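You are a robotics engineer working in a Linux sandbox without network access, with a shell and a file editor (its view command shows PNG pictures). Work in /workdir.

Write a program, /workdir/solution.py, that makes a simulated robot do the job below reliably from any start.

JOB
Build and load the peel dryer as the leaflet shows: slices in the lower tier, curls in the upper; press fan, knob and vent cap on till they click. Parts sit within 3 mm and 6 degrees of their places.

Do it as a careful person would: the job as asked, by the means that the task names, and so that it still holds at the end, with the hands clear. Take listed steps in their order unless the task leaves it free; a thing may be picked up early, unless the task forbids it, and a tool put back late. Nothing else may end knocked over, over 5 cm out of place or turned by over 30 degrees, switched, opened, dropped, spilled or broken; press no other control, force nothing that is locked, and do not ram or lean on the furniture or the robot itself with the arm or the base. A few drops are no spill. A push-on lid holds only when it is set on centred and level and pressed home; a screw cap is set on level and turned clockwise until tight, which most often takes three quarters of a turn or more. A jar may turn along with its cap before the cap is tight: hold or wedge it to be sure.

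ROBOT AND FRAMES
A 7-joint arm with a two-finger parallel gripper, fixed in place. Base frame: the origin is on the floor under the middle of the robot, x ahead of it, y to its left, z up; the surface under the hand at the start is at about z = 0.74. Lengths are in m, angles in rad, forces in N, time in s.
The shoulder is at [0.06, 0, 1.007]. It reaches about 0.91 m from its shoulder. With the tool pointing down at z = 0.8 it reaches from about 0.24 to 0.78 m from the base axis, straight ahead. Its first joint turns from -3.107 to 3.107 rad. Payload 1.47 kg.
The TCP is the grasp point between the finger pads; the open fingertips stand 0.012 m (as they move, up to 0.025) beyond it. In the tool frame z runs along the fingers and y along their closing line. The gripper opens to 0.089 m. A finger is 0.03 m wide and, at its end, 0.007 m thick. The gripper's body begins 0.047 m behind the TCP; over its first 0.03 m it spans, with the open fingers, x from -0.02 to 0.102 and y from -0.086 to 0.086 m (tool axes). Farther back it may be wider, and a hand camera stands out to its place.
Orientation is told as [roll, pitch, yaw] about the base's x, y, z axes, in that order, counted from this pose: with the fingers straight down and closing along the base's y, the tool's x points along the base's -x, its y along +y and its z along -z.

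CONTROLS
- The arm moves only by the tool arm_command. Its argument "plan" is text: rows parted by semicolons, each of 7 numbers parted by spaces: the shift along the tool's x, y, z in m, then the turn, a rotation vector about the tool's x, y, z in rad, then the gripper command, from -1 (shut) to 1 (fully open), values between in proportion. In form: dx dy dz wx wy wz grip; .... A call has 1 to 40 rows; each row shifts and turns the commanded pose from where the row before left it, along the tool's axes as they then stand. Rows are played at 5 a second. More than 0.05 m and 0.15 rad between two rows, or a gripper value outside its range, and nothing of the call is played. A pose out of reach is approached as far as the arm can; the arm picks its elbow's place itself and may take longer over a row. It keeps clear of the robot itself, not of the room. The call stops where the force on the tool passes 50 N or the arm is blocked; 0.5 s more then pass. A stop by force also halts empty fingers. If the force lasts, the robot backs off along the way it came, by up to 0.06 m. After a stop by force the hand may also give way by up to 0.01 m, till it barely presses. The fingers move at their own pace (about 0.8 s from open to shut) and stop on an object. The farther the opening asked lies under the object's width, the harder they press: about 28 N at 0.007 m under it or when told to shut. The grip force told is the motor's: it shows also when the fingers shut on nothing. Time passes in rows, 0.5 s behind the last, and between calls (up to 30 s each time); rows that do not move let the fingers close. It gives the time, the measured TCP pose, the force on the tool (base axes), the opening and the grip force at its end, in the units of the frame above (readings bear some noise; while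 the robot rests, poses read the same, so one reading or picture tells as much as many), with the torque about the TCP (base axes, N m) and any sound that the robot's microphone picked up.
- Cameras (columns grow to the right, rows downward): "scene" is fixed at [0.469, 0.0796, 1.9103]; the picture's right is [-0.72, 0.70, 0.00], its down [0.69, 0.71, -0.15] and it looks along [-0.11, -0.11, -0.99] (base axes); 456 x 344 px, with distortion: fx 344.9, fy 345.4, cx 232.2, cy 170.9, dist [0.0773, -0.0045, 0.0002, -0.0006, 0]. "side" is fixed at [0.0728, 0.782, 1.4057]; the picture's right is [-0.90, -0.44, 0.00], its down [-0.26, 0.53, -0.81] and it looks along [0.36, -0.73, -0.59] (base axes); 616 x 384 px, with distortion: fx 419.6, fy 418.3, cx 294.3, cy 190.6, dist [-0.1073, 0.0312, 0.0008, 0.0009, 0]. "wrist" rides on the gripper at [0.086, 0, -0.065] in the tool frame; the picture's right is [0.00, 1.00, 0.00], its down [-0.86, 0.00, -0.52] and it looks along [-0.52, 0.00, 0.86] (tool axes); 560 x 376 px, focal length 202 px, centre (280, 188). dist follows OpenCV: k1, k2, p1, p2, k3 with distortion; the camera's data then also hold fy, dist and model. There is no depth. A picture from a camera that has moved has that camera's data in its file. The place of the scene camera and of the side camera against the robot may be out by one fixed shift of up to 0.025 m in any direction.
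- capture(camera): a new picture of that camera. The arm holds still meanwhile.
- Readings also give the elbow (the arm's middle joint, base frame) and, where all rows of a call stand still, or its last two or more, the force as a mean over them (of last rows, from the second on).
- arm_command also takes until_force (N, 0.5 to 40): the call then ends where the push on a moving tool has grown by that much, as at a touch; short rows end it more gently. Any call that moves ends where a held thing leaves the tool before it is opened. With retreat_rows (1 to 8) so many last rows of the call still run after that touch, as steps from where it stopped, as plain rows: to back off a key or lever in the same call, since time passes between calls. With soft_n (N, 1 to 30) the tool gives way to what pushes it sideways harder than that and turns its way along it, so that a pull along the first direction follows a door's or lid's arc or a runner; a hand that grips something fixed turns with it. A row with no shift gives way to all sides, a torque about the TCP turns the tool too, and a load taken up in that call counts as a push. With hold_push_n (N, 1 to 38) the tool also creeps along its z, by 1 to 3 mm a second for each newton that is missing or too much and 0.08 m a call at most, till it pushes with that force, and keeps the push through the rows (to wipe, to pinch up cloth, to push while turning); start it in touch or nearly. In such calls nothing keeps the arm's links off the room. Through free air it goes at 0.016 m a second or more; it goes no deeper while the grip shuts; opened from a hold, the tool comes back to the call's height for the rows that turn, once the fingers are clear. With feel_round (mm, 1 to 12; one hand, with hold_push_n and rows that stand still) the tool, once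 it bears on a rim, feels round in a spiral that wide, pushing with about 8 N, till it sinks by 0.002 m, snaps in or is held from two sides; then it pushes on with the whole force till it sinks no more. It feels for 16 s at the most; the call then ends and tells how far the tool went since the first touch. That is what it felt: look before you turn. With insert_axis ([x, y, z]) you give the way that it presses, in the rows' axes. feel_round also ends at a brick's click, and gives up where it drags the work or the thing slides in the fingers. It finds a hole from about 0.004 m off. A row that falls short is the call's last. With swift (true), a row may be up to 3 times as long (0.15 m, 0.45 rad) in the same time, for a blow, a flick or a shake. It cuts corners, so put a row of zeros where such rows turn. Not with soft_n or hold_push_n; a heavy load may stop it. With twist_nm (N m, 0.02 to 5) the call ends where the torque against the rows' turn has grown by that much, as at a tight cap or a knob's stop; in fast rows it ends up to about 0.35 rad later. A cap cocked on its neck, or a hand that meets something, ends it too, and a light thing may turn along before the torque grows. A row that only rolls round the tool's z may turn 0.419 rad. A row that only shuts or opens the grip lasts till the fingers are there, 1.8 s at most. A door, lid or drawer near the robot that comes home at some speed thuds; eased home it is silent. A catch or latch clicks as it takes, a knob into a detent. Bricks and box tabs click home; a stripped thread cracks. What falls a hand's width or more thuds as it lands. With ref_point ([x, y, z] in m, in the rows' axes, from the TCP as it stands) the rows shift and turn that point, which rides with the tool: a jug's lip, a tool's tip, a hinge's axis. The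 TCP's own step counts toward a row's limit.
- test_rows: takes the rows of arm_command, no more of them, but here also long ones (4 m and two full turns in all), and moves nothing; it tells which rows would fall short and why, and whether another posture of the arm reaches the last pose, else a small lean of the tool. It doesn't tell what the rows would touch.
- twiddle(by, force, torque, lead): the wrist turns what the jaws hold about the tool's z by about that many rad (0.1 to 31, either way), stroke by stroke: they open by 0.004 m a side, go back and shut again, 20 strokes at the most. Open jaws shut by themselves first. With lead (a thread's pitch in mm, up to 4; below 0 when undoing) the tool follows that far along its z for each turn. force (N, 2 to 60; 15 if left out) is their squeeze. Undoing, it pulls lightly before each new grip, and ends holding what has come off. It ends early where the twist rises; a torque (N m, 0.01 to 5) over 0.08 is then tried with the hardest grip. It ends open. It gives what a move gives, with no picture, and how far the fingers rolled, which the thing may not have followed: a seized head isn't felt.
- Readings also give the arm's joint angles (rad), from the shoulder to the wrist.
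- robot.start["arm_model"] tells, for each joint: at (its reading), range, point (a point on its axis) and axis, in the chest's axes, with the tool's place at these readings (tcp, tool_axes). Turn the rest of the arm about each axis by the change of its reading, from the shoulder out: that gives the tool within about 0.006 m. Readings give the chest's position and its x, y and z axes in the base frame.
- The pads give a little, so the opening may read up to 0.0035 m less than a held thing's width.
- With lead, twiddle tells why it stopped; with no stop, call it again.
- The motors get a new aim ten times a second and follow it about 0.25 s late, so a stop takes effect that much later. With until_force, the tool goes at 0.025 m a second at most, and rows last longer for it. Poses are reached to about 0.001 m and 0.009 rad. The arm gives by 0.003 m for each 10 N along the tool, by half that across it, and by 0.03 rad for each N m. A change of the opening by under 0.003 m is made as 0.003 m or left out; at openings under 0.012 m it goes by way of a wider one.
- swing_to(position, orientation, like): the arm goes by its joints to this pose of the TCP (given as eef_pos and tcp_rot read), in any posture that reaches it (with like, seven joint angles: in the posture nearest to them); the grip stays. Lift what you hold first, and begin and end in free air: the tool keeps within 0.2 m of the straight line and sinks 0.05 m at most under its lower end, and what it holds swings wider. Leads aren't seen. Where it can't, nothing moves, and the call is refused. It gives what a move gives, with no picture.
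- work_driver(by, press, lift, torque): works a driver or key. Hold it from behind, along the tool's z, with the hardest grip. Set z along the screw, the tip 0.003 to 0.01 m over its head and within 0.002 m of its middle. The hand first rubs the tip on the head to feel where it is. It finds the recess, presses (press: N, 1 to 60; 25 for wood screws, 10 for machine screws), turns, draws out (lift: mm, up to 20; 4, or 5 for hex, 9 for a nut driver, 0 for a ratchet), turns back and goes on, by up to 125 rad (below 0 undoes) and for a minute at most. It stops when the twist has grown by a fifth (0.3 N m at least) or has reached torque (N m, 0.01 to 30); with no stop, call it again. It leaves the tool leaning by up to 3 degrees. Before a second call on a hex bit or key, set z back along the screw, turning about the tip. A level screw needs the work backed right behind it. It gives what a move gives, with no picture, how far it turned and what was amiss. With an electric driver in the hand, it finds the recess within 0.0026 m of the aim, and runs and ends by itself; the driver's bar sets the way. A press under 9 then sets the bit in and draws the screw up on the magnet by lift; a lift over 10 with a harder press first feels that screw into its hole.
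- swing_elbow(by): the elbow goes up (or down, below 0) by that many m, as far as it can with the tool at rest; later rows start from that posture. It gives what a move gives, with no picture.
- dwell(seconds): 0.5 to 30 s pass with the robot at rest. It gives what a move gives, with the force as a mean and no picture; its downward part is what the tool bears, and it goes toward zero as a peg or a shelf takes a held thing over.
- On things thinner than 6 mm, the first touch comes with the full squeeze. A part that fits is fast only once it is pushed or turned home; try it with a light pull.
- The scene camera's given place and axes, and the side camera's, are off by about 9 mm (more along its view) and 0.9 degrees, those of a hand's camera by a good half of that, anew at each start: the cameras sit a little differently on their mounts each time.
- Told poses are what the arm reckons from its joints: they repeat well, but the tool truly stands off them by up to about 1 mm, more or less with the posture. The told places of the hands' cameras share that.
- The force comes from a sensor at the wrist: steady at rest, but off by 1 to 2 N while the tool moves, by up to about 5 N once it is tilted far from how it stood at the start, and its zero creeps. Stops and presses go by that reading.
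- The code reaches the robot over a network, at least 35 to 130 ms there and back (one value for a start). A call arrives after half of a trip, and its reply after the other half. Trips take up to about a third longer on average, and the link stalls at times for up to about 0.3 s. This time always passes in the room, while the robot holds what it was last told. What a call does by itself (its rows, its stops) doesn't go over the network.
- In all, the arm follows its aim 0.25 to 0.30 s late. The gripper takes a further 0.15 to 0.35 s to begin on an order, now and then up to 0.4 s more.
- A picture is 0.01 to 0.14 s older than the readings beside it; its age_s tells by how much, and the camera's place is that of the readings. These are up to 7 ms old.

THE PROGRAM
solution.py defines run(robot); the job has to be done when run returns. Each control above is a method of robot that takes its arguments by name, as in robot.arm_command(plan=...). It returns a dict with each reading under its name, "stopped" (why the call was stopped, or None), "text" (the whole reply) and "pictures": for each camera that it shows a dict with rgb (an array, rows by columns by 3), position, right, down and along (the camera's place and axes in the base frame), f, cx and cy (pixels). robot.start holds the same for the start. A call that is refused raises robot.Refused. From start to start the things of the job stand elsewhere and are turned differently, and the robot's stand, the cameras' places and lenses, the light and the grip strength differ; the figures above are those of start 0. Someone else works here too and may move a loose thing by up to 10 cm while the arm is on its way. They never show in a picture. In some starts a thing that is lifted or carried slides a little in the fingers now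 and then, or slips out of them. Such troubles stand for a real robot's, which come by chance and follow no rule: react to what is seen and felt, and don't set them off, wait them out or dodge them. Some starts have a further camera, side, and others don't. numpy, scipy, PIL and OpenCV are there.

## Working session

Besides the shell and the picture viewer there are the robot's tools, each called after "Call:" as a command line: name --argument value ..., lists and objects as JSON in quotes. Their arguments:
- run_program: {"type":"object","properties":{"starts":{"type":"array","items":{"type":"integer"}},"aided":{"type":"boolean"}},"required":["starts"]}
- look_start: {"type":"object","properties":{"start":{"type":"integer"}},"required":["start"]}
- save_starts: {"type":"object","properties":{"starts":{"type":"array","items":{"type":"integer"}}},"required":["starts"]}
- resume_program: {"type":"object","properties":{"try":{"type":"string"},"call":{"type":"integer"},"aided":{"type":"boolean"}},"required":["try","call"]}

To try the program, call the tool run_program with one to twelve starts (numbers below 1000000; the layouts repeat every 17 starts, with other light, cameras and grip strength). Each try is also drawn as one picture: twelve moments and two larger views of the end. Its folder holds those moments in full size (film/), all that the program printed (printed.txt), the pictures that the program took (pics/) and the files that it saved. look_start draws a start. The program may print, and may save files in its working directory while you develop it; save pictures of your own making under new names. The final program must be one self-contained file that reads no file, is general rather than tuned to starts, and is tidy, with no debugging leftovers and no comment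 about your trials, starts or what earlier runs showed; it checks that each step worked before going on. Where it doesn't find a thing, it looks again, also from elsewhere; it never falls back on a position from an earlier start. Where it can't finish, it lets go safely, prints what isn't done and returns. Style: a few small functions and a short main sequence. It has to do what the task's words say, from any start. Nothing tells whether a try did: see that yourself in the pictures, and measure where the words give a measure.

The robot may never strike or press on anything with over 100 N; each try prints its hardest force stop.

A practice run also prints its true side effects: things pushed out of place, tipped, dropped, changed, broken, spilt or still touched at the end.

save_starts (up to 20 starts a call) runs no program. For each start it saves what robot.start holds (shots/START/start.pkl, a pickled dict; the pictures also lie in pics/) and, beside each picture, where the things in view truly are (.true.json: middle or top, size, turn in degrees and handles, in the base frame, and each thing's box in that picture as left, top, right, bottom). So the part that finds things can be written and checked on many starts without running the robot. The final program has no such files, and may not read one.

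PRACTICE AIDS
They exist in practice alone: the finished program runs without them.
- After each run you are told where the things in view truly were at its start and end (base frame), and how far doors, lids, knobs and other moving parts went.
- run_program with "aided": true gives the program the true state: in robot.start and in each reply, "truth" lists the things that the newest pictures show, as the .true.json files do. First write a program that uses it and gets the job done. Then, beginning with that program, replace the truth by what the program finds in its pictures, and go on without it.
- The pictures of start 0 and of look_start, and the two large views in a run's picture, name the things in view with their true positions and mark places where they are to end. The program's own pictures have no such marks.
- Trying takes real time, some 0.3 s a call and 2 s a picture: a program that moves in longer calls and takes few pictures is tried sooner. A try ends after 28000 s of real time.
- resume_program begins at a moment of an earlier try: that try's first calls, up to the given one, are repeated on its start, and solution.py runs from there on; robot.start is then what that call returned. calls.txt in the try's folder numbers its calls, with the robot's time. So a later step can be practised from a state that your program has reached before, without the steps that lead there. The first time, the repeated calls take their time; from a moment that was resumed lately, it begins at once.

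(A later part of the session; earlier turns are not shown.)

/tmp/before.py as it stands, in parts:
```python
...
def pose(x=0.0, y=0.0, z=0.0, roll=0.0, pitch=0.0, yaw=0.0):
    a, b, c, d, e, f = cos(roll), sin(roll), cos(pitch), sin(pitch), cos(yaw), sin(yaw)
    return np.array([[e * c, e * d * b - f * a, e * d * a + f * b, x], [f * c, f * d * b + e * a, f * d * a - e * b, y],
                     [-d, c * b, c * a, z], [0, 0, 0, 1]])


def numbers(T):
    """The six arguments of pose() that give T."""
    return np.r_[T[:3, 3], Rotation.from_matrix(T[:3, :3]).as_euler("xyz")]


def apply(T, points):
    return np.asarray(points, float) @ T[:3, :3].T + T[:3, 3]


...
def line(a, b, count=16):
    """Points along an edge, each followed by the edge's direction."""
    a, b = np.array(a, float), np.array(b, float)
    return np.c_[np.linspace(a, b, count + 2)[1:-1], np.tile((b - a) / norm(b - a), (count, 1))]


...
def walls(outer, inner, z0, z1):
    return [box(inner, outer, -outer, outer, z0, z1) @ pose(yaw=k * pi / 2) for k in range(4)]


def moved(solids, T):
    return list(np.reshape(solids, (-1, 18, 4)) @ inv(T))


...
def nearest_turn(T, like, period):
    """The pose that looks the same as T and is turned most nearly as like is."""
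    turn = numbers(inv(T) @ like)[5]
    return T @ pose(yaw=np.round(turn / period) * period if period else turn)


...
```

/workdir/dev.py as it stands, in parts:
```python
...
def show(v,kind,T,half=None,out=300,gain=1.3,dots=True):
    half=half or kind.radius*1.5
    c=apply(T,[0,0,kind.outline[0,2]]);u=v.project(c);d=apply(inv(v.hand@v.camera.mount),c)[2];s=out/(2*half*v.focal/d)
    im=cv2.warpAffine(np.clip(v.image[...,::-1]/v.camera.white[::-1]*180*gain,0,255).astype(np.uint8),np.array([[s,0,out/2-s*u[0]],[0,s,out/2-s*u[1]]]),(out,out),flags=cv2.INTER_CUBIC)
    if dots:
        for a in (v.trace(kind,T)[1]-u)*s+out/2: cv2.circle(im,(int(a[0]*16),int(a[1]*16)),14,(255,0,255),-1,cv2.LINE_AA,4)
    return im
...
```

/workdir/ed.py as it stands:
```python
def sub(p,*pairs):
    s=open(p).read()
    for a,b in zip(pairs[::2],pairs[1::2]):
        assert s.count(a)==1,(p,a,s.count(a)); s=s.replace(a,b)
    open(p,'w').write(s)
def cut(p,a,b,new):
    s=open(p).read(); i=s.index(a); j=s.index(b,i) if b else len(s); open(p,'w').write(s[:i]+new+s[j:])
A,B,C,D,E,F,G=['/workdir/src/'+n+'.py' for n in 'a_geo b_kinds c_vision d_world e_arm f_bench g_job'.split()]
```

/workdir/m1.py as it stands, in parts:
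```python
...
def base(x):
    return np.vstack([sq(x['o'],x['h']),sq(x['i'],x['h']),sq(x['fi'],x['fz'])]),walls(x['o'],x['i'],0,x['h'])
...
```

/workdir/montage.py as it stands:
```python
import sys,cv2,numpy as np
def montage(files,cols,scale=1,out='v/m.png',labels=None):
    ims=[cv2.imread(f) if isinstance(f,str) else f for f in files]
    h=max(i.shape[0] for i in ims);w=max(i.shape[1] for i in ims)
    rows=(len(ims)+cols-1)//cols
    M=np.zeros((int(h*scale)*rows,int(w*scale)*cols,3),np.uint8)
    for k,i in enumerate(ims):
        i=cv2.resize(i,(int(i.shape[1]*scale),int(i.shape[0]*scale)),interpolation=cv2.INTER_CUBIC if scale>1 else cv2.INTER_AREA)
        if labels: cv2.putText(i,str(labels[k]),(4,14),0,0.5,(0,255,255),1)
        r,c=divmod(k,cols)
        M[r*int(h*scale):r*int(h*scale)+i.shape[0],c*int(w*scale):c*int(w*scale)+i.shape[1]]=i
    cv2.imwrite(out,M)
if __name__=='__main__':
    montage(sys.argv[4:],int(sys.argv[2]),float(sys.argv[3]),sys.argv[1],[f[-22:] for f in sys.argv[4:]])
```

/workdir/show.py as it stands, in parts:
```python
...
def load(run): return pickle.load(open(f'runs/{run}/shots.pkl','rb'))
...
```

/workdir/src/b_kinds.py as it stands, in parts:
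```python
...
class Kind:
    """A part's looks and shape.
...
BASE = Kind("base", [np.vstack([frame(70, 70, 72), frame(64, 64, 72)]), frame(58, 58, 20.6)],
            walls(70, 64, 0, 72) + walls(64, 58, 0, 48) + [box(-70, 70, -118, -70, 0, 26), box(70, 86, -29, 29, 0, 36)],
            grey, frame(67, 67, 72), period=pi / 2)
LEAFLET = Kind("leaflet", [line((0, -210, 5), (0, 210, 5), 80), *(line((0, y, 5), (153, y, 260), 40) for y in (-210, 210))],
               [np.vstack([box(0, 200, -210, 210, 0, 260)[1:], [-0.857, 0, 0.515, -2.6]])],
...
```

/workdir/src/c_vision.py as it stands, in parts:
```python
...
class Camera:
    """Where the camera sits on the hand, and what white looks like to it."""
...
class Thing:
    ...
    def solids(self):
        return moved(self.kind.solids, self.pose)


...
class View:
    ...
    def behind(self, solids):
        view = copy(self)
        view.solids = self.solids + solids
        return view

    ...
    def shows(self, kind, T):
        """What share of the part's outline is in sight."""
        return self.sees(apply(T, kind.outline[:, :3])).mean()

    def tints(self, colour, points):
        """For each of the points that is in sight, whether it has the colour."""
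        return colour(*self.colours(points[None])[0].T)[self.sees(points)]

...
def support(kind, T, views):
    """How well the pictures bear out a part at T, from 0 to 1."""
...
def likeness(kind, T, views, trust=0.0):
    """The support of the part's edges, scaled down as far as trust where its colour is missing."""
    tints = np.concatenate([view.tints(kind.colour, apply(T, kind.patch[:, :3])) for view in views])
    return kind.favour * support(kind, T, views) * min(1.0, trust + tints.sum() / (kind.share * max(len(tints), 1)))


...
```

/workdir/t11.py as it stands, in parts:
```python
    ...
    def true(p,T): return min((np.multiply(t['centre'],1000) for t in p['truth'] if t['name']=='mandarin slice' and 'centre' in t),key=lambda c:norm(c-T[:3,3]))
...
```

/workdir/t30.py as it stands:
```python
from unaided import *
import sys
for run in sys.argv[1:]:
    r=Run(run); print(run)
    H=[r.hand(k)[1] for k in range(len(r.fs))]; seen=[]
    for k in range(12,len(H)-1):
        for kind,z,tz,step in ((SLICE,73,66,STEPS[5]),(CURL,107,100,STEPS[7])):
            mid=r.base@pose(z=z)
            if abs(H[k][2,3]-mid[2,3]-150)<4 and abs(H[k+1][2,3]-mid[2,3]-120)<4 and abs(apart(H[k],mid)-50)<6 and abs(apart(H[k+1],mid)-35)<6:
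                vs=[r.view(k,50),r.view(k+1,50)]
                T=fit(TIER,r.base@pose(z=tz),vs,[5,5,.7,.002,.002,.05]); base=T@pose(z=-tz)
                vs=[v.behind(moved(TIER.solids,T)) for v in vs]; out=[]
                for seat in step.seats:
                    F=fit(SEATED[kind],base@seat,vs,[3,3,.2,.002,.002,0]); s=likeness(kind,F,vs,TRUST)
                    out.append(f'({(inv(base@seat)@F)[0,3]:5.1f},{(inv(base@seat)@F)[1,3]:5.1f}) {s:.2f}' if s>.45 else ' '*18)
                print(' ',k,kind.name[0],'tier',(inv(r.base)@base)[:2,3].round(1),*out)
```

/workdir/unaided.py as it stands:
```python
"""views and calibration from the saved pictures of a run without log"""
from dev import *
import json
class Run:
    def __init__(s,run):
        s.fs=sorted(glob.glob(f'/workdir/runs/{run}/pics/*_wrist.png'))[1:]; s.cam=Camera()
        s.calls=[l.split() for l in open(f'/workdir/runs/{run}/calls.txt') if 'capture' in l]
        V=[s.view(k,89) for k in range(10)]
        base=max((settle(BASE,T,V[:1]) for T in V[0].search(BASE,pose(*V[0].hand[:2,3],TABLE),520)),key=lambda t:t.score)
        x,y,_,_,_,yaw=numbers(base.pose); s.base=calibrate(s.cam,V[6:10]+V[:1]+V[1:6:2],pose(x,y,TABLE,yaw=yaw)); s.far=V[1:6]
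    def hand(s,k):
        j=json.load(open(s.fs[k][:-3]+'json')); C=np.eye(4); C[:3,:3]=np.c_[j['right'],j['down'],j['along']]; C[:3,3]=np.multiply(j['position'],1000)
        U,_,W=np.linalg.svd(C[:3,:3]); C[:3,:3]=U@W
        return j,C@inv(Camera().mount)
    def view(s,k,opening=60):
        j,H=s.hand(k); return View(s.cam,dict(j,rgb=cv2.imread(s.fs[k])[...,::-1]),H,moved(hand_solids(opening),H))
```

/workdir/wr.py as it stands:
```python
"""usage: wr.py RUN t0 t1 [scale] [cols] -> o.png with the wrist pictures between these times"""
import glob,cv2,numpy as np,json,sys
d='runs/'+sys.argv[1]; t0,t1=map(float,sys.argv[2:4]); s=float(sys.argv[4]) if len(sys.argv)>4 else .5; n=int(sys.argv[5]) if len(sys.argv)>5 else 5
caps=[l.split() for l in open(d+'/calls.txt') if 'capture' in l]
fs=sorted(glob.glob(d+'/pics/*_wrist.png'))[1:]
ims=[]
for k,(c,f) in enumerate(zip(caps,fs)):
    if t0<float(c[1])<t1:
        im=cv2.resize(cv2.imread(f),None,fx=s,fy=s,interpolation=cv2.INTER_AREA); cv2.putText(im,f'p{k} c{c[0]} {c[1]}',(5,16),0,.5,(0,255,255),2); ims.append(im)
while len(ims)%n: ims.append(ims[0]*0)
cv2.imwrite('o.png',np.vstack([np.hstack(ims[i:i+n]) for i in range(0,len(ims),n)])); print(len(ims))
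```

View /workdir/runs/058_start208/film.png

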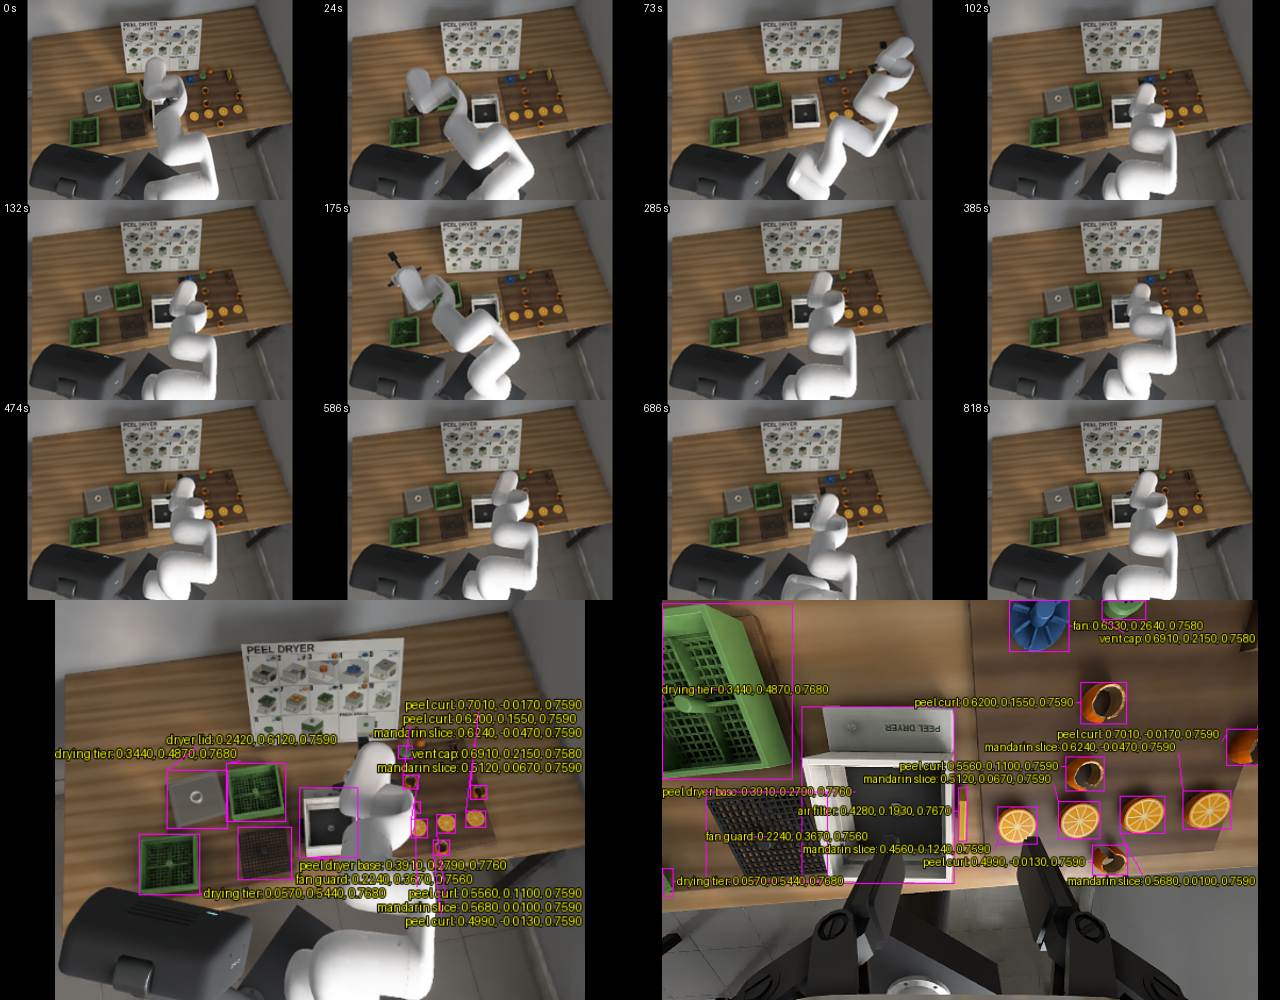

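```bash
cd /workdir && cat src/c_vision.py src/d_world.py | head -250
```

```text
# ---------------------------------------------------------------- seeing

FAINT = 0.3
SURE = 0.45
TRUST = 0.75


class Camera:
    """Where the camera sits on the hand, and what white looks like to it."""
    def __init__(self):
        self.mount = pose(-86.35, 0, 64.45, pitch=radians(-31.15)) @ pose(roll=pi, yaw=pi / 2)
        self.white = np.full(3, 0.7, np.float32)


@dataclass(eq=False)
class Thing:
    kind: Kind
    pose: np.ndarray
    score: float = 1.0

    def solids(self):
        return moved(self.kind.solids, self.pose)


def sample(image, uv):
    uv = uv.astype(np.float32)
    return cv2.remap(image, uv[..., 0], uv[..., 1], cv2.INTER_CUBIC, borderMode=cv2.BORDER_REPLICATE)


def grain(image, faint=0.12):
    """Per pixel, the cosine and sine of twice the edge's direction, fading where the edge is faint."""
    soft = cv2.GaussianBlur(np.log(np.maximum(image, 0) + 0.1), (0, 0), 0.6)
    gx, gy = cv2.Sobel(soft, -1, 1, 0, scale=0.25), cv2.Sobel(soft, -1, 0, 1, scale=0.25)
    xx, xy, yy = (gx * gx).sum(-1), (gx * gy).sum(-1), (gy * gy).sum(-1)
    return np.dstack([yy - xx, -2 * xy]) / (xx + yy + faint ** 2)[..., None]


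def doubled(direction):
    angle = 2 * np.arctan2(direction[:, 1], direction[:, 0])
    return np.c_[np.cos(angle), np.sin(angle)]


class View:
    """One picture, with the hand's pose and the solids that may hide things in it."""
    def __init__(self, camera, picture, hand, solids):
        self.camera, self.hand, self.solids = camera, hand, solids
        self.image = picture["rgb"].astype(np.float32) / 255
        self.focal, self.centre = picture["f"], np.array([picture["cx"], picture["cy"]])
        self.light, self.grain = self.image ** 2.2, grain(self.image)

    def behind(self, solids):
        view = copy(self)
        view.solids = self.solids + solids
        return view

    def in_hand(self, solids):
        view = copy(self)
        view.hand, view.solids = np.eye(4), solids
        return view

    def project(self, points):
        seen = apply(inv(self.hand @ self.camera.mount), points)
        return seen[..., :2] / np.maximum(seen[..., 2:], 1) * self.focal + self.centre

    def inside(self, uv):
        return ((uv > 4) & (uv < np.array(self.image.shape[1::-1]) - 5)).all(axis=-1)

    def colours(self, points):
        return sample(self.image, self.project(points)) / self.camera.white

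    def sees(self, points, solids=()):
        eye = (self.hand @ self.camera.mount)[:3, 3]
        return self.inside(self.project(points)) & ~hidden(points, eye, [*self.solids, *solids])

    def shows(self, kind, T):
        """What share of the part's outline is in sight."""
        return self.sees(apply(T, kind.outline[:, :3])).mean()

    def tints(self, colour, points):
        """For each of the points that is in sight, whether it has the colour."""
        return colour(*self.colours(points[None])[0].T)[self.sees(points)]

    def trace(self, kind, T):
        """The edge points of a part at T that are in sight, their pixels and their directions."""
        edges = np.vstack([kind.edges, kind.fine]) if distance(T, self.hand) < 270 else kind.edges
        edges = edges[self.sees(apply(T, edges[:, :3]), moved(kind.solids, T))]
        if len(kind.rings):
            pixels = self.project(apply(T, kind.rings[:, :3])).astype(np.float32)
            hull = kind.rings[cv2.convexHull(pixels, returnPoints=False)[:, 0], :3]
            way = np.r_[0, np.cumsum(norm(np.diff(hull, axis=0, append=hull[:1]), axis=1))]
            stops = np.arange(40) * way[-1] / 40
            here, ahead, behind = (np.array([np.interp(stops + shift, way[:-1], c, period=way[-1]) for c in hull.T]).T
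                                   for shift in (0, 1.5, -1.5))
            edges = np.vstack([edges, np.c_[here, ahead - behind][self.sees(apply(T, here))]])
        uv = self.project(apply(T, edges[:, :3]))
        along = self.project(apply(T, edges[:, :3] + 0.1 * edges[:, 3:])) - uv
        return edges[:, :3], uv, along / (norm(along, axis=1, keepdims=True) + 1e-9)

    def marks(self, kind, T, window):
        """Edge points of the part, the picture's strongest edge near each, and that edge's normal."""
        points, uv, along = self.trace(kind, T)
        across, steps = along[:, ::-1] * [1, -1], np.arange(-window - 1, window + 1.1, 0.25)
        if not len(uv):
            return points, uv, across
        probe = uv[:, None] + steps[:, None] * across[:, None]
        profile = sum(sample(self.light, probe + k * along[:, None]) for k in (-1, 0, 1)) / 3
        contrast = norm(profile[:, 6:] - profile[:, :-6], axis=-1)
        middle = contrast[:, 1:-1]
        peaks = np.where((middle >= contrast[:, 2:]) & (middle > contrast[:, :-2]), middle, 0)
        best = (peaks * np.exp(-(steps[4:-4] / window) ** 2)).argmax(axis=1)
        rows = np.arange(len(uv))
        a, b, c = (contrast[rows, best + k] for k in range(3))
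        shift = steps[best + 4] + 0.125 * (a - c) / np.minimum(a - 2 * b + c, -1e-6)
        ok = peaks[rows, best] > 0.1 * profile.mean(axis=(1, 2))
        return points[ok], (uv + shift[:, None] * across)[ok], across[ok]

    def search(self, kind, T, span):
        """Likely poses of a part within span of T, in T's plane, the best first."""
        cell = 1.0 if span + kind.radius < 100 else max(2.0, kind.radius / 55)
        size = int(kind.radius / cell) + 2
        axis = np.arange(-int(span / cell) - size, int(span / cell) + size + 1) * cell
        grid = apply(T, np.dstack([*np.meshgrid(axis, axis), np.full((len(axis),) * 2, kind.outline[0, 2])]))
        flat, valid = self.colours(grid), self.inside(self.project(grid))
        layers = [*np.moveaxis(grain(flat) * valid[..., None], -1, 0), kind.colour(*np.moveaxis(flat, -1, 0)) & valid]

        def response(layer, points, weights):
            kernel = np.zeros((2 * size + 1,) * 2, np.float32)
            np.add.at(kernel, tuple(np.rint(points[:, 1::-1] / cell).astype(int).T + size), weights / len(points))
            return cv2.filter2D(layer.astype(np.float32), -1, kernel, borderType=cv2.BORDER_CONSTANT)

        yaws, scores = np.arange(-kind.period / 2, kind.period / 2 + 1e-6, 2.5 * cell / kind.radius), []
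        for yaw in yaws:
            turn = pose(yaw=yaw)
            points, weights = apply(turn, kind.outline[:, :3]), doubled(apply(turn, kind.outline[:, 3:]))
            shape = response(layers[0], points, weights[:, 0]) + response(layers[1], points, weights[:, 1])
            scores.append(shape * np.minimum(0.15 + 2 * response(layers[2], apply(turn, kind.patch[:, :3]), 1), 1))
        best, found = np.max(scores, axis=0), []
        best[np.hypot(*np.meshgrid(axis, axis)) > span] = 0
        while len(found) < kind.count + 2 and best.max() > 0.15:
            row, column = np.unravel_index(best.argmax(), best.shape)
            found.append(T @ pose(axis[column], axis[row], yaw=yaws[np.argmax([s[row, column] for s in scores])]))
            cv2.circle(best, (int(column), int(row)), size, 0, -1)
        return found


def fit(kind, T, views, slack):
    """Settles a part's pose on its edges; slack tells how far each of the six numbers may be out."""
    x, slack = np.zeros(6), np.asarray(slack, float) + 1e-9
    for window in (4, 3, 2.5, 2, 1.5, 1.5):
        marks = [view.marks(kind, T @ pose(*x), window) for view in views]

        def misses(x):
            at = T @ pose(*x)
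            return np.concatenate([((view.project(apply(at, points)) - uv) * across).sum(axis=1)
                                   for view, (points, uv, across) in zip(views, marks)])

        miss, step = misses(x), np.zeros(6)
        J = np.array([misses(x + d) - miss for d in np.eye(6) * 1e-4]).T / 1e-4
        for _ in range(4):
            weighted = J.T / (1 + ((miss + J @ step) * 4 / window) ** 2)
            step = -np.linalg.solve(weighted @ J + np.diag(slack ** -2), weighted @ miss + x * slack ** -2)
        x = x + step
    return T @ pose(*x)


def support(kind, T, views):
    """How well the pictures bear out a part at T, from 0 to 1."""
    votes = []
    for view in views:
        _, uv, along = view.trace(kind, T)
        if len(uv):
            votes.extend((sample(view.grain, uv[None])[0] * doubled(along)).sum(axis=1))
    return np.sum(votes) / (len(votes) + 0.1 * len(kind.outline))


def likeness(kind, T, views, trust=0.0):
    """The support of the part's edges, scaled down as far as trust where its colour is missing."""
    tints = np.concatenate([view.tints(kind.colour, apply(T, kind.patch[:, :3])) for view in views])
    return kind.favour * support(kind, T, views) * min(1.0, trust + tints.sum() / (kind.share * max(len(tints), 1)))


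def settle(kind, T, views, heights=(0,), trust=0.0, tilts=(0.4,)):
    """The best fit near T: level, tried from several heights along the line of sight, or else plainly tilted."""
    def fitted(start, tilt):
        return fit(kind, start, views, [6, 6, 6 if len(views) > 1 else 1, tilt, tilt, 0.1 * bool(kind.period)])

    ray = (views[0].hand @ views[0].camera.mount - T)[:3, 3]
    fits = [fitted(pose(*ray * height / ray[2]) @ levelled(T), 0.002) for height in heights]
    starts = [T] + leaning(levelled(T), () if kind.period else tilts, 6)
    fits += [F for F in (fitted(start, kind.tilt * len(tilts)) for start in starts) if 0.6 < F[2, 2] < np.cos(kind.tilt)]
    things = [Thing(kind, F, likeness(kind, F, views, trust)) for F in fits]
    return max(things, key=lambda thing: thing.score - 0.03 * (thing.pose[2, 2] < np.cos(kind.tilt)))


def distinct(things, least=SURE):
    """The things that are seen well enough; of those that claim the same place, the best seen."""
    kept = []
    for thing in sorted(things, key=lambda thing: -thing.score):
        if thing.score > least and all(apart(thing.pose, other.pose) > min(thing.kind.radius, other.kind.radius) for other in kept):
            kept.append(thing)
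    return kept


def nearest_turn(T, like, period):
    """The pose that looks the same as T and is turned most nearly as like is."""
    turn = numbers(inv(T) @ like)[5]
    return T @ pose(yaw=np.round(turn / period) * period if period else turn)


def calibrate(camera, views, base):
    """Finds the camera's true place on the hand from views of the base, and returns the base's pose."""
    marks, mount = [], camera.mount
    for view in views:
        fits = [fit(BASE, T, [view], [9, 9, 9, 0.03, 0.03, 0.1])
                for height in (-14, -7, 0, 7, 14) for T in view.search(BASE, base @ pose(z=height), 30)[:1]]
        best = max(fits, key=lambda T: support(BASE, T, [view]), default=base)
        if support(BASE, best, [view]) > 0.7:
            marks.append((view, *view.marks(BASE, nearest_turn(best, base, BASE.period), 1.5)))
    if len(marks) < 4:
        raise Trouble("the base is not clearly seen")

    def misses(x):
        camera.mount, at = mount @ pose(*x[:6]), base @ pose(*x[6:])
        return np.concatenate([((view.project(apply(at, points)) - uv) * across).sum(axis=1) for view, points, uv, across in marks]
                              + [x / [6, 6, 9, 0.02, 0.02, 0.02, 50, 50, 0.01, 0.001, 0.001, 0.2]])

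    x = least_squares(misses, np.zeros(12), x_scale="jac", loss="soft_l1", f_scale=0.4).x
    camera.mount, base = mount @ pose(*x[:6]), base @ pose(*x[6:])
    rim = np.vstack([view.colours(apply(base, BASE.patch[None, :, :3]))[0] for view, *_ in marks])
    camera.white = camera.white * np.median(rim, axis=0)
    panel = line((-60, -95, 26), (60, -95, 26))[:, :3]
    return max((base @ pose(yaw=k * pi / 2) for k in range(4)),
               key=lambda T: sum(view.tints(white, apply(T, panel)).sum() for view, *_ in marks))
```

```bash
cd /workdir && python wr.py 058_start208 0 45 .5 5
```

```text
10
```

View /workdir/o.png

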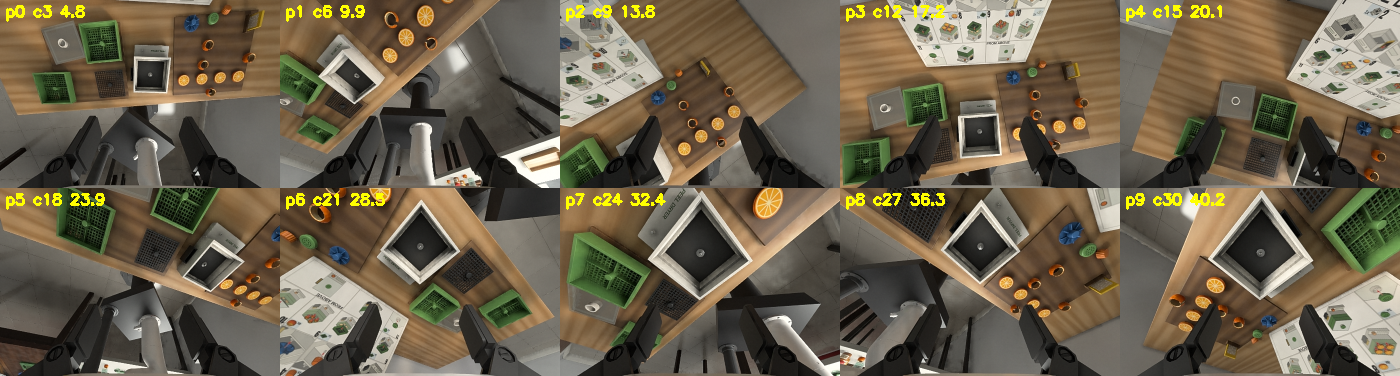

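```bash
cd /workdir && cat dev.py; python - <<'E'
import json,glob
for n in range(17):
    for f in sorted(glob.glob(f'shots/{n}/pics/*.true.json')):
        j=json.load(open(f)); 
        t=[t for t in (j if isinstance(j,list) else j.get('things',[])) if t['name']=='peel dryer base']
        if t: print(n,t[0]['centre'],t[0]['yaw']); break
E
cat > t31.py <<'E'
from unaided import *
import sys,pickle,re
out={}
for d in sorted(glob.glob('runs/05[48]_*')+glob.glob('runs/04[67]_*')+glob.glob('runs/04[24]_*')):
    run=d.split('/')[1]
    try: r=Run(run)
    except Exception as e: print(run,e); continue
    out[run]=(r.base,r.cam.mount,r.cam.white); print(run,numbers(r.base).round(1),flush=True)
    pickle.dump(out,open('cals.pkl','wb'))
E
timeout 560 python t31.py | tail -80
```

```text
import glob,time,pickle
for f in sorted(glob.glob('/workdir/src/[a-z]_*.py')): exec(compile(open(f).read(),f,'exec'))
from montage import montage
np.set_printoptions(suppress=True,linewidth=200)
def mkview(cam,p):
    H=pose(*np.multiply(p['eef_pos'],1000),*p['tcp_rot'])
    v=View(cam,p,H,moved(hand_solids(p['opening']*1000),H)); v.name=p['name']; v.p=p; return v
def show(v,kind,T,half=None,out=300,gain=1.3,dots=True):
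    half=half or kind.radius*1.5
    c=apply(T,[0,0,kind.outline[0,2]]);u=v.project(c);d=apply(inv(v.hand@v.camera.mount),c)[2];s=out/(2*half*v.focal/d)
    im=cv2.warpAffine(np.clip(v.image[...,::-1]/v.camera.white[::-1]*180*gain,0,255).astype(np.uint8),np.array([[s,0,out/2-s*u[0]],[0,s,out/2-s*u[1]]]),(out,out),flags=cv2.INTER_CUBIC)
    if dots:
        for a in (v.trace(kind,T)[1]-u)*s+out/2: cv2.circle(im,(int(a[0]*16),int(a[1]*16)),14,(255,0,255),-1,cv2.LINE_AA,4)
    return im
NAMES={'peel dryer base':BASE,'air filter':FILTER,'fan guard':GUARD,'drying tier':TIER,'mandarin slice':SLICE,'peel curl':CURL,'dryer lid':LID,'fan':FAN,'vent cap':CAP}
def truepose(t):
    T=pose(t['centre'][0]*1000,t['centre'][1]*1000,t['centre'][2]*1000-t['size'][2]*500,yaw=radians(t['yaw']))
    return T@pose(-8,24) if t['name']=='peel dryer base' else T
def loadcal(n):
    from data import DATA
    L,TR=DATA[n]; cam=Camera(); cam.mount,cam.white,B=pickle.load(open('/workdir/cal.pkl','rb'))[n]
    V=[mkview(cam,p) for p in L]
    for v in V: v.solids=v.solids+moved(BASE.solids,B)
    return cam,V,TR,B
for _f in FALLEN.values():
    for _i,_k in enumerate(_f): _k.name+='2'*_i
KINDS={k.name:k for k in [*GRIPS,BASE,LEAFLET]}
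def pad(S): return [np.resize(x,(18,4)) for x in S]
def loadrun(name):
    d=sorted(glob.glob(f'/workdir/runs/{name}'))[-1]; L=pickle.load(open(d+'/log.pkl','rb')); V=[]
    class Lazy(list):
        def __getitem__(s,i):
            p=L[i]; cam=Camera(); q=p if p['base'] is not None else next((r for r in L if r['base'] is not None),p); cam.mount,cam.white=q['mount'],q['white']
            v=View(cam,p,p['hand'],pad(p['solids'])); v.p=p; return v
    return Lazy(range(len(L))),L
def overlay(v,things,scale=2,gain=1.2):
    im=cv2.resize(np.clip(v.p["rgb"][...,::-1]*float(gain),0,255).astype(np.uint8),None,fx=scale,fy=scale,interpolation=cv2.INTER_CUBIC)
    for k,T in things:
        for a in (v.trace(k,T)[1]+.5)*scale-.5: cv2.circle(im,(int(a[0]*16),int(a[1]*16)),14,(255,0,255),-1,cv2.LINE_AA,4)
    return im
def heldview(v): return v.in_hand(hand_solids(v.p['opening']))
0 [0.44, -0.029, 0.776] -88.0
1 [0.403, 0.353, 0.776] -45.0
2 [0.53, 0.006, 0.776] -92.0
3 [0.422, 0.018, 0.776] -89.0
4 [0.391, 0.279, 0.776] 128.0
5 [0.372, 0.326, 0.776] -44.0
6 [0.485, -0.035, 0.776] -90.0
7 [0.428, 0.373, 0.776] -40.0
8 [0.531, 0.344, 0.776] -36.0
9 [0.525, 0.06, 0.776] -90.0
10 [0.487, -0.045, 0.776] -89.0
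11 [0.428, -0.028, 0.776] -88.0
12 [0.466, -0.092, 0.776] -89.0
13 [0.474, 0.353, 0.776] -45.0
14 [0.394, 0.419, 0.776] -49.0
15 [0.513, -0.091, 0.776] -91.0
16 [0.474, -0.081, 0.776] -95.0
042_start147 [452.1 -19.1 740.    0.   -0.   -1.5]
042_start148 [488.9 -83.2 740.    0.   -0.   -1.6]
042_start149 [486.6 376.5 740.    0.    0.   -0.8]
042_start150 [405.8 442.  740.   -0.    0.   -0.8]
042_start151 [535.6 -82.5 740.   -0.   -0.   -1.6]
042_start152 [498.7 -76.8 740.    0.   -0.   -1.7]
042_start153 [461.7 -20.4 740.    0.    0.   -1.5]
042_start154 [413.3 376.5 740.   -0.    0.   -0.8]
042_start155 [553.7  12.6 740.   -0.    0.   -1.6]
042_start156 [446.1  27.5 740.    0.    0.   -1.5]
042_start157 [377.4 257.6 740.   -0.    0.    2.2]
042_start158 [381.7 348.8 740.    0.    0.   -0.8]
044_start159 [508.5 -26.4 740.    0.   -0.   -1.6]
044_start160 [438.1 396.1 740.   -0.    0.   -0.7]
044_start161 [537.  370.  740.   -0.    0.   -0.6]
044_start162 [549.2  67.6 740.    0.    0.   -1.6]
044_start163 [510.6 -35.8 740.    0.    0.   -1.6]
044_start164 [452.  -20.4 740.    0.   -0.   -1.5]
044_start165 [488.4 -83.5 740.    0.   -0.   -1.6]
044_start166 [484.  376.5 740.    0.   -0.   -0.8]
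044_start167 [406.8 440.8 740.   -0.    0.   -0.8]
044_start168 [537.5 -82.7 740.   -0.   -0.   -1.6]
044_start169 [498.  -76.5 740.    0.    0.   -1.7]
044_start170 [462.2 -21.2 740.    0.   -0.   -1.5]
046_start171 [414.2 375.6 740.   -0.    0.   -0.8]
046_start172 [555.   11.9 740.    0.   -0.   -1.6]
046_start173 [445.4  27.  740.    0.    0.   -1.5]
046_start174 [378.6 256.9 740.   -0.    0.    2.2]
046_start175 [382.2 349.2 740.   -0.    0.   -0.8]
046_start176 [509.7 -28.  740.    0.   -0.   -1.6]
046_start177 [436.7 396.3 740.    0.    0.   -0.7]
046_start178 [537.2 369.3 740.    0.    0.   -0.6]
046_start179 [548.1  68.1 740.    0.    0.   -1.6]
046_start180 [511.7 -35.7 740.    0.   -0.   -1.6]
046_start181 [451.2 -20.3 740.    0.   -0.   -1.5]
046_start182 [490.2 -82.7 740.    0.    0.   -1.6]
047_start183 [485.2 376.6 740.   -0.   -0.   -0.8]
047_start184 [405.5 440.4 740.   -0.    0.   -0.8]
047_start185 [536.4 -82.4 740.    0.   -0.   -1.6]
047_start186 [497.3 -76.7 740.    0.    0.   -1.7]
047_start187 [462.8 -19.6 740.    0.    0.   -1.5]
047_start188 [413.5 376.5 740.    0.   -0.   -0.8]
047_start189 [553.1  12.9 740.   -0.    0.   -1.6]
047_start190 [447.1  27.4 740.    0.    0.   -1.5]
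047_start191 [377.  257.4 740.   -0.    0.    2.2]
047_start192 [382.3 349.4 740.    0.    0.   -0.8]
047_start193 [508.2 -26.9 740.    0.    0.   -1.6]
047_start194 [436.  396.1 740.    0.    0.   -0.7]
054_start195 [539.2 368.3 740.    0.   -0.   -0.6]
054_start196 [548.5  68.3 740.    0.   -0.   -1.6]
054_start197 [511.5 -36.9 740.    0.   -0.   -1.6]
054_start198 [450.8 -17.8 740.    0.   -0.   -1.5]
054_start199 [490.1 -82.8 740.    0.    0.   -1.6]
054_start200 [483.5 376.3 740.   -0.    0.   -0.8]
054_start201 [406.2 441.4 740.   -0.    0.   -0.8]
054_start202 [536.2 -82.1 740.    0.    0.   -1.6]
054_start203 [499.5 -75.7 740.    0.   -0.   -1.7]
054_start204 [463.2 -20.2 740.    0.    0.   -1.5]
054_start205 [413.6 376.6 740.   -0.   -0.   -0.8]
054_start206 [555.6  13.4 740.    0.   -0.   -1.6]
058_start207 [447.1  25.9 740.    0.   -0.   -1.5]
058_start208 [377.9 257.  740.    0.    0.   -0.9]
058_start209 [383.3 349.  740.   -0.    0.   -0.8]
058_start210 [509.3 -25.7 740.    0.   -0.   -1.6]
058_start211 [437.6 395.8 740.    0.    0.   -0.7]
058_start212 [538.6 369.1 740.    0.   -0.   -0.6]
058_start213 [549.7  67.  740.    0.    0.   -1.6]
```

```bash
cd /workdir && cat > t32.py <<'E'
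from unaided import *
import pickle,re
cals=pickle.load(open('cals.pkl','rb'))
YAW=[-88,-45,-92,-89,128,-44,-90,-40,-36,-90,-89,-88,-89,-45,-49,-91,-95]
PANEL = Kind("panel", [line((-70, -118, 26), (70, -118, 26), 30), *(line((x, -118, 26), (x, -72, 26), 10) for x in (-70, 70))],
             BASE.solids, grey, np.vstack([line((-60, y, 26), (60, y, 26)) for y in (-85, -110)]))
def load(run):
    r=Run.__new__(Run); r.fs=sorted(glob.glob(f'/workdir/runs/{run}/pics/*_wrist.png'))[1:]; r.cam=Camera()
    r.base,r.cam.mount,r.cam.white=cals[run]; return r
if __name__=='__main__':
  rows=[]
  for run in cals:
    r=load(run); n=int(run.split('start')[1]); B=nearest_turn(r.base,pose(yaw=radians(YAW[n%17])),pi/2)
    V=[r.view(k,89) for k in (6,7,8,9,0,1,3,5)]
    panel = line((-60, -95, 26), (60, -95, 26))[:, :3]; Ts=[B@pose(yaw=k*pi/2) for k in range(4)]
    old=[sum(v.tints(white,apply(T,panel)).sum() for v in V) for T in Ts]
    W=[v.behind(moved(BASE.solids[:4],B)) for v in V]
    col=[np.concatenate([v.tints(grey,apply(T,PANEL.patch[:,:3])) for v in W]).mean() for T in Ts]
    sup=[support(PANEL,T,W) for T in Ts]; lik=[likeness(PANEL,T,W) for T in Ts]
    rows.append([[x[0],max(x[1:])] for x in (old,col,sup,lik)])
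    if n%17==4 or n>206: print(run,np.round(rows[-1],2).tolist())
  R=np.array(rows); print('true min',R[:,:,0].min(0).round(2),'false max',R[:,:,1].max(0).round(2),'min margin',(R[:,:,0]-R[:,:,1]).min(0).round(2))
  r=load('058_start208'); B=r.base@pose(yaw=pi)
  cv2.imwrite('o.png',np.hstack([show(r.view(k,89),PANEL,B,150,400) for k in (7,6,8)]))
E
python t32.py
```

```text
042_start157 [[94.0, 47.0], [1.0, 0.39], [0.92, 0.09], [0.92, 0.04]]
046_start174 [[89.0, 32.0], [1.0, 0.28], [0.93, 0.13], [0.93, 0.04]]
047_start191 [[71.0, 32.0], [1.0, 0.42], [0.91, 0.04], [0.91, 0.02]]
058_start207 [[124.0, 30.0], [1.0, 0.49], [0.92, 0.04], [0.92, 0.01]]
058_start208 [[19.0, 32.0], [1.0, 0.17], [0.91, 0.08], [0.91, 0.02]]
058_start209 [[118.0, 37.0], [1.0, 0.24], [0.9, 0.01], [0.9, 0.0]]
058_start210 [[118.0, 46.0], [1.0, 0.23], [0.95, 0.26], [0.95, 0.02]]
058_start211 [[116.0, 54.0], [1.0, 0.32], [0.86, 0.33], [0.86, 0.06]]
058_start212 [[119.0, 34.0], [1.0, 0.2], [0.92, 0.2], [0.92, 0.05]]
058_start213 [[122.0, 31.0], [1.0, 0.4], [0.95, 0.2], [0.95, 0.05]]
true min [19.    1.    0.82  0.82] false max [58.    0.49  0.33  0.07] min margin [-13.     0.51   0.54   0.78]
```

View /workdir/o.png

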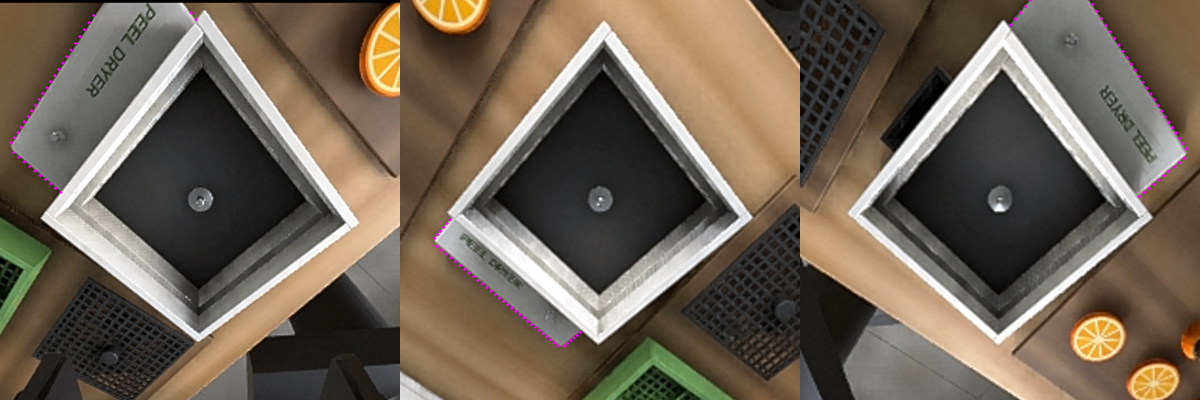

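```bash
cd /workdir && python - <<'E'
from ed import *
sub(B,'''LEAFLET = Kind(''','''PANEL = Kind("panel", [line((-70, -118, 26), (70, -118, 26), 30), *(line((x, -118, 26), (x, -72, 26), 10) for x in (-70, 70))],
             walls(70, 64, 0, 72), grey, np.vstack([line((-60, y, 26), (60, y, 26)) for y in (-85, -110)]))
LEAFLET = Kind(''')
cut(D,'    panel = line((-60',None,'''    views = [view.behind(moved(PANEL.solids, base)) for view, *_ in marks]
    return max((base @ turn for turn in BASE.turns), key=lambda T: likeness(PANEL, T, views))
''')
sub(D,'''and returns the base's pose."""''','''and returns the base's pose, turned as its panel shows."""''')
E
awk 'length>135' src/*.py
python t30.py 058_start213; grep capture runs/058_start213/calls.txt | tail -60 | awk '{printf "%s:%s ",$1,$2}'
```

```text
058_start213
  71 s tier [ 0.8 -0.8]                    ( -0.5,  1.0) 0.88                                      
  77 s tier [ 0.9 -1. ]                    ( -0.4,  1.0) 0.88 (  0.3, -0.0) 0.93                   
  83 s tier [ 0.8 -1.2] ( -1.0,  0.9) 0.93 ( -0.6,  0.9) 0.89 (  0.2, -0.0) 0.93                   
  89 s tier [ 1.1 -1. ] ( -0.8,  0.8) 0.94 ( -0.6,  1.1) 0.88 (  0.3, -0.0) 0.93 (  0.0,  0.5) 0.92
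  103 c tier [-0.5 -0.5]                                       (  0.5,  0.1) 0.80                   
  109 c tier [-0.7 -0.7]                    ( -0.6,  0.5) 0.75 (  0.5,  0.1) 0.79                   
  115 c tier [-0.6 -0.5] ( -0.5,  1.3) 0.81 ( -0.5,  0.5) 0.76 (  0.5,  0.0) 0.79                   
  120 c tier [-0.6 -0.8] ( -0.6,  1.3) 0.77 ( -0.5,  0.5) 0.72 (  0.4,  0.1) 0.77                   
  122 c tier [-0.8 -0.5] ( -1.9,  0.5) 0.80 ( -0.5,  0.5) 0.80 (  0.4,  0.1) 0.78                   
  124 c tier [-0.5 -0.5] ( -3.6, -1.2) 0.76 ( -0.6,  0.6) 0.80 (  0.5,  0.1) 0.80                   
  126 c tier [-0.8 -0.3] ( -4.7, -1.1) 0.76 ( -0.5,  0.5) 0.84 (  0.6,  0.0) 0.78                   
  128 c tier [-0.6 -0.4] ( -4.1,  0.5) 0.77 ( -0.6,  0.5) 0.83 (  0.5,  0.1) 0.79                   
  130 c tier [-0.6 -0.7] ( -3.5, -1.0) 0.76 ( -0.5,  0.4) 0.82 (  0.4,  0.1) 0.80                   
  132 c tier [-0.7 -0.5] ( -3.2, -1.2) 0.50 ( -0.5,  0.5) 0.84 (  0.4,  0.1) 0.80                   
  134 c tier [-0.6 -0.5]                    ( -0.5,  0.6) 0.81 (  0.5,  0.1) 0.79                   
  136 c tier [-0.5 -0.6]                    ( -0.5,  0.5) 0.81 (  0.4,  0.1) 0.80                   
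  138 c tier [-0.6 -0.5]                    ( -0.6,  0.5) 0.80 (  0.5,  0.1) 0.81                   
  140 c tier [-0.5 -0.6]                    ( -0.7,  0.5) 0.82 (  0.4,  0.1) 0.78                   
  142 c tier [-0.6 -0.4]                    ( -0.5,  0.6) 0.81 (  0.4,  0.1) 0.79                   
  144 c tier [-0.6 -0.6]                    ( -0.6,  0.5) 0.83 (  0.4,  0.1) 0.79                   
  146 c tier [-0.8 -0.5]                    ( -0.5,  0.5) 0.82 (  0.5,  0.2) 0.81                   
  148 c tier [-0.4 -0.5]                    ( -0.5,  0.5) 0.81 (  0.5,  0.1) 0.80                   
482:829.3 485:834.5 489:840.4 498:861.0 501:865.6 508:877.6 511:880.9 517:887.7 520:890.0 523:894.4 527:900.3 535:921.1 538:925.1 546:937.8 549:940.1 552:945.2 556:951.2 565:972.2 568:976.2 576:989.1 579:991.4 582:997.4 586:1002.5 595:1023.4 598:1027.4 606:1040.6 609:1042.9 612:1050.8 616:1056.2 619:1063.0 628:1078.5 631:1081.6 641:1103.7 644:1106.0 654:1129.1 657:1131.6 667:1155.6 670:1157.9 680:1182.4 683:1184.8 693:1208.7 696:1211.0 706:1235.6 709:1237.9 719:1263.5 722:1265.8 732:1291.5 735:1293.8 745:1319.5 748:1321.8 758:1348.0 761:1350.3 771:1376.6 774:1378.9 784:1404.5 787:1406.8 797:1432.3 800:1434.7 810:1460.5 813:1462.8 
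```

```bash
cd /workdir && sed -n '628,672p' runs/058_start213/calls.txt | cut -c1-200; ls runs/058_start213; ls runs/058_start213/film; python wr.py 058_start213 1075 1215 .8 3
```

```text
628 1078.5 s capture
629 1080.5 s swing_to
630 1081.5 s dwell
631 1081.6 s capture
632 1085.0 s arm_command
633 1086.2 s swing_to
634 1090.4 s arm_command
635 1094.8 s arm_command
636 1096.2 s arm_command
637 1099.4 s arm_command
638 1101.3 s arm_command
639 1102.6 s swing_to
640 1103.6 s dwell
641 1103.7 s capture
642 1104.9 s swing_to
643 1105.9 s dwell
644 1106.0 s capture
645 1109.5 s arm_command
646 1110.7 s swing_to
647 1114.9 s arm_command
648 1119.4 s arm_command
649 1121.3 s arm_command
650 1124.5 s arm_command
651 1126.5 s arm_command
652 1128.0 s swing_to
653 1129.0 s dwell
654 1129.1 s capture
655 1130.4 s swing_to
656 1131.5 s dwell
657 1131.6 s capture
658 1134.9 s arm_command
659 1136.1 s swing_to
660 1140.3 s arm_command
661 1145.3 s arm_command
662 1148.0 s arm_command
663 1151.2 s arm_command
664 1153.0 s arm_command
665 1154.5 s swing_to
666 1155.5 s dwell
667 1155.6 s capture
668 1156.8 s swing_to
669 1157.9 s dwell
670 1157.9 s capture
671 1161.4 s arm_command
672 1162.6 s swing_to
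calls.txt
film
film.png
pics
printed.txt
solution.py
00_0s.png
01_71s.png
02_114s.png
03_170s.png
04_239s.png
05_334s.png
06_466s.png
07_671s.png
08_924s.png
09_1082s.png
10_1265s.png
11_1469s.png
12
```

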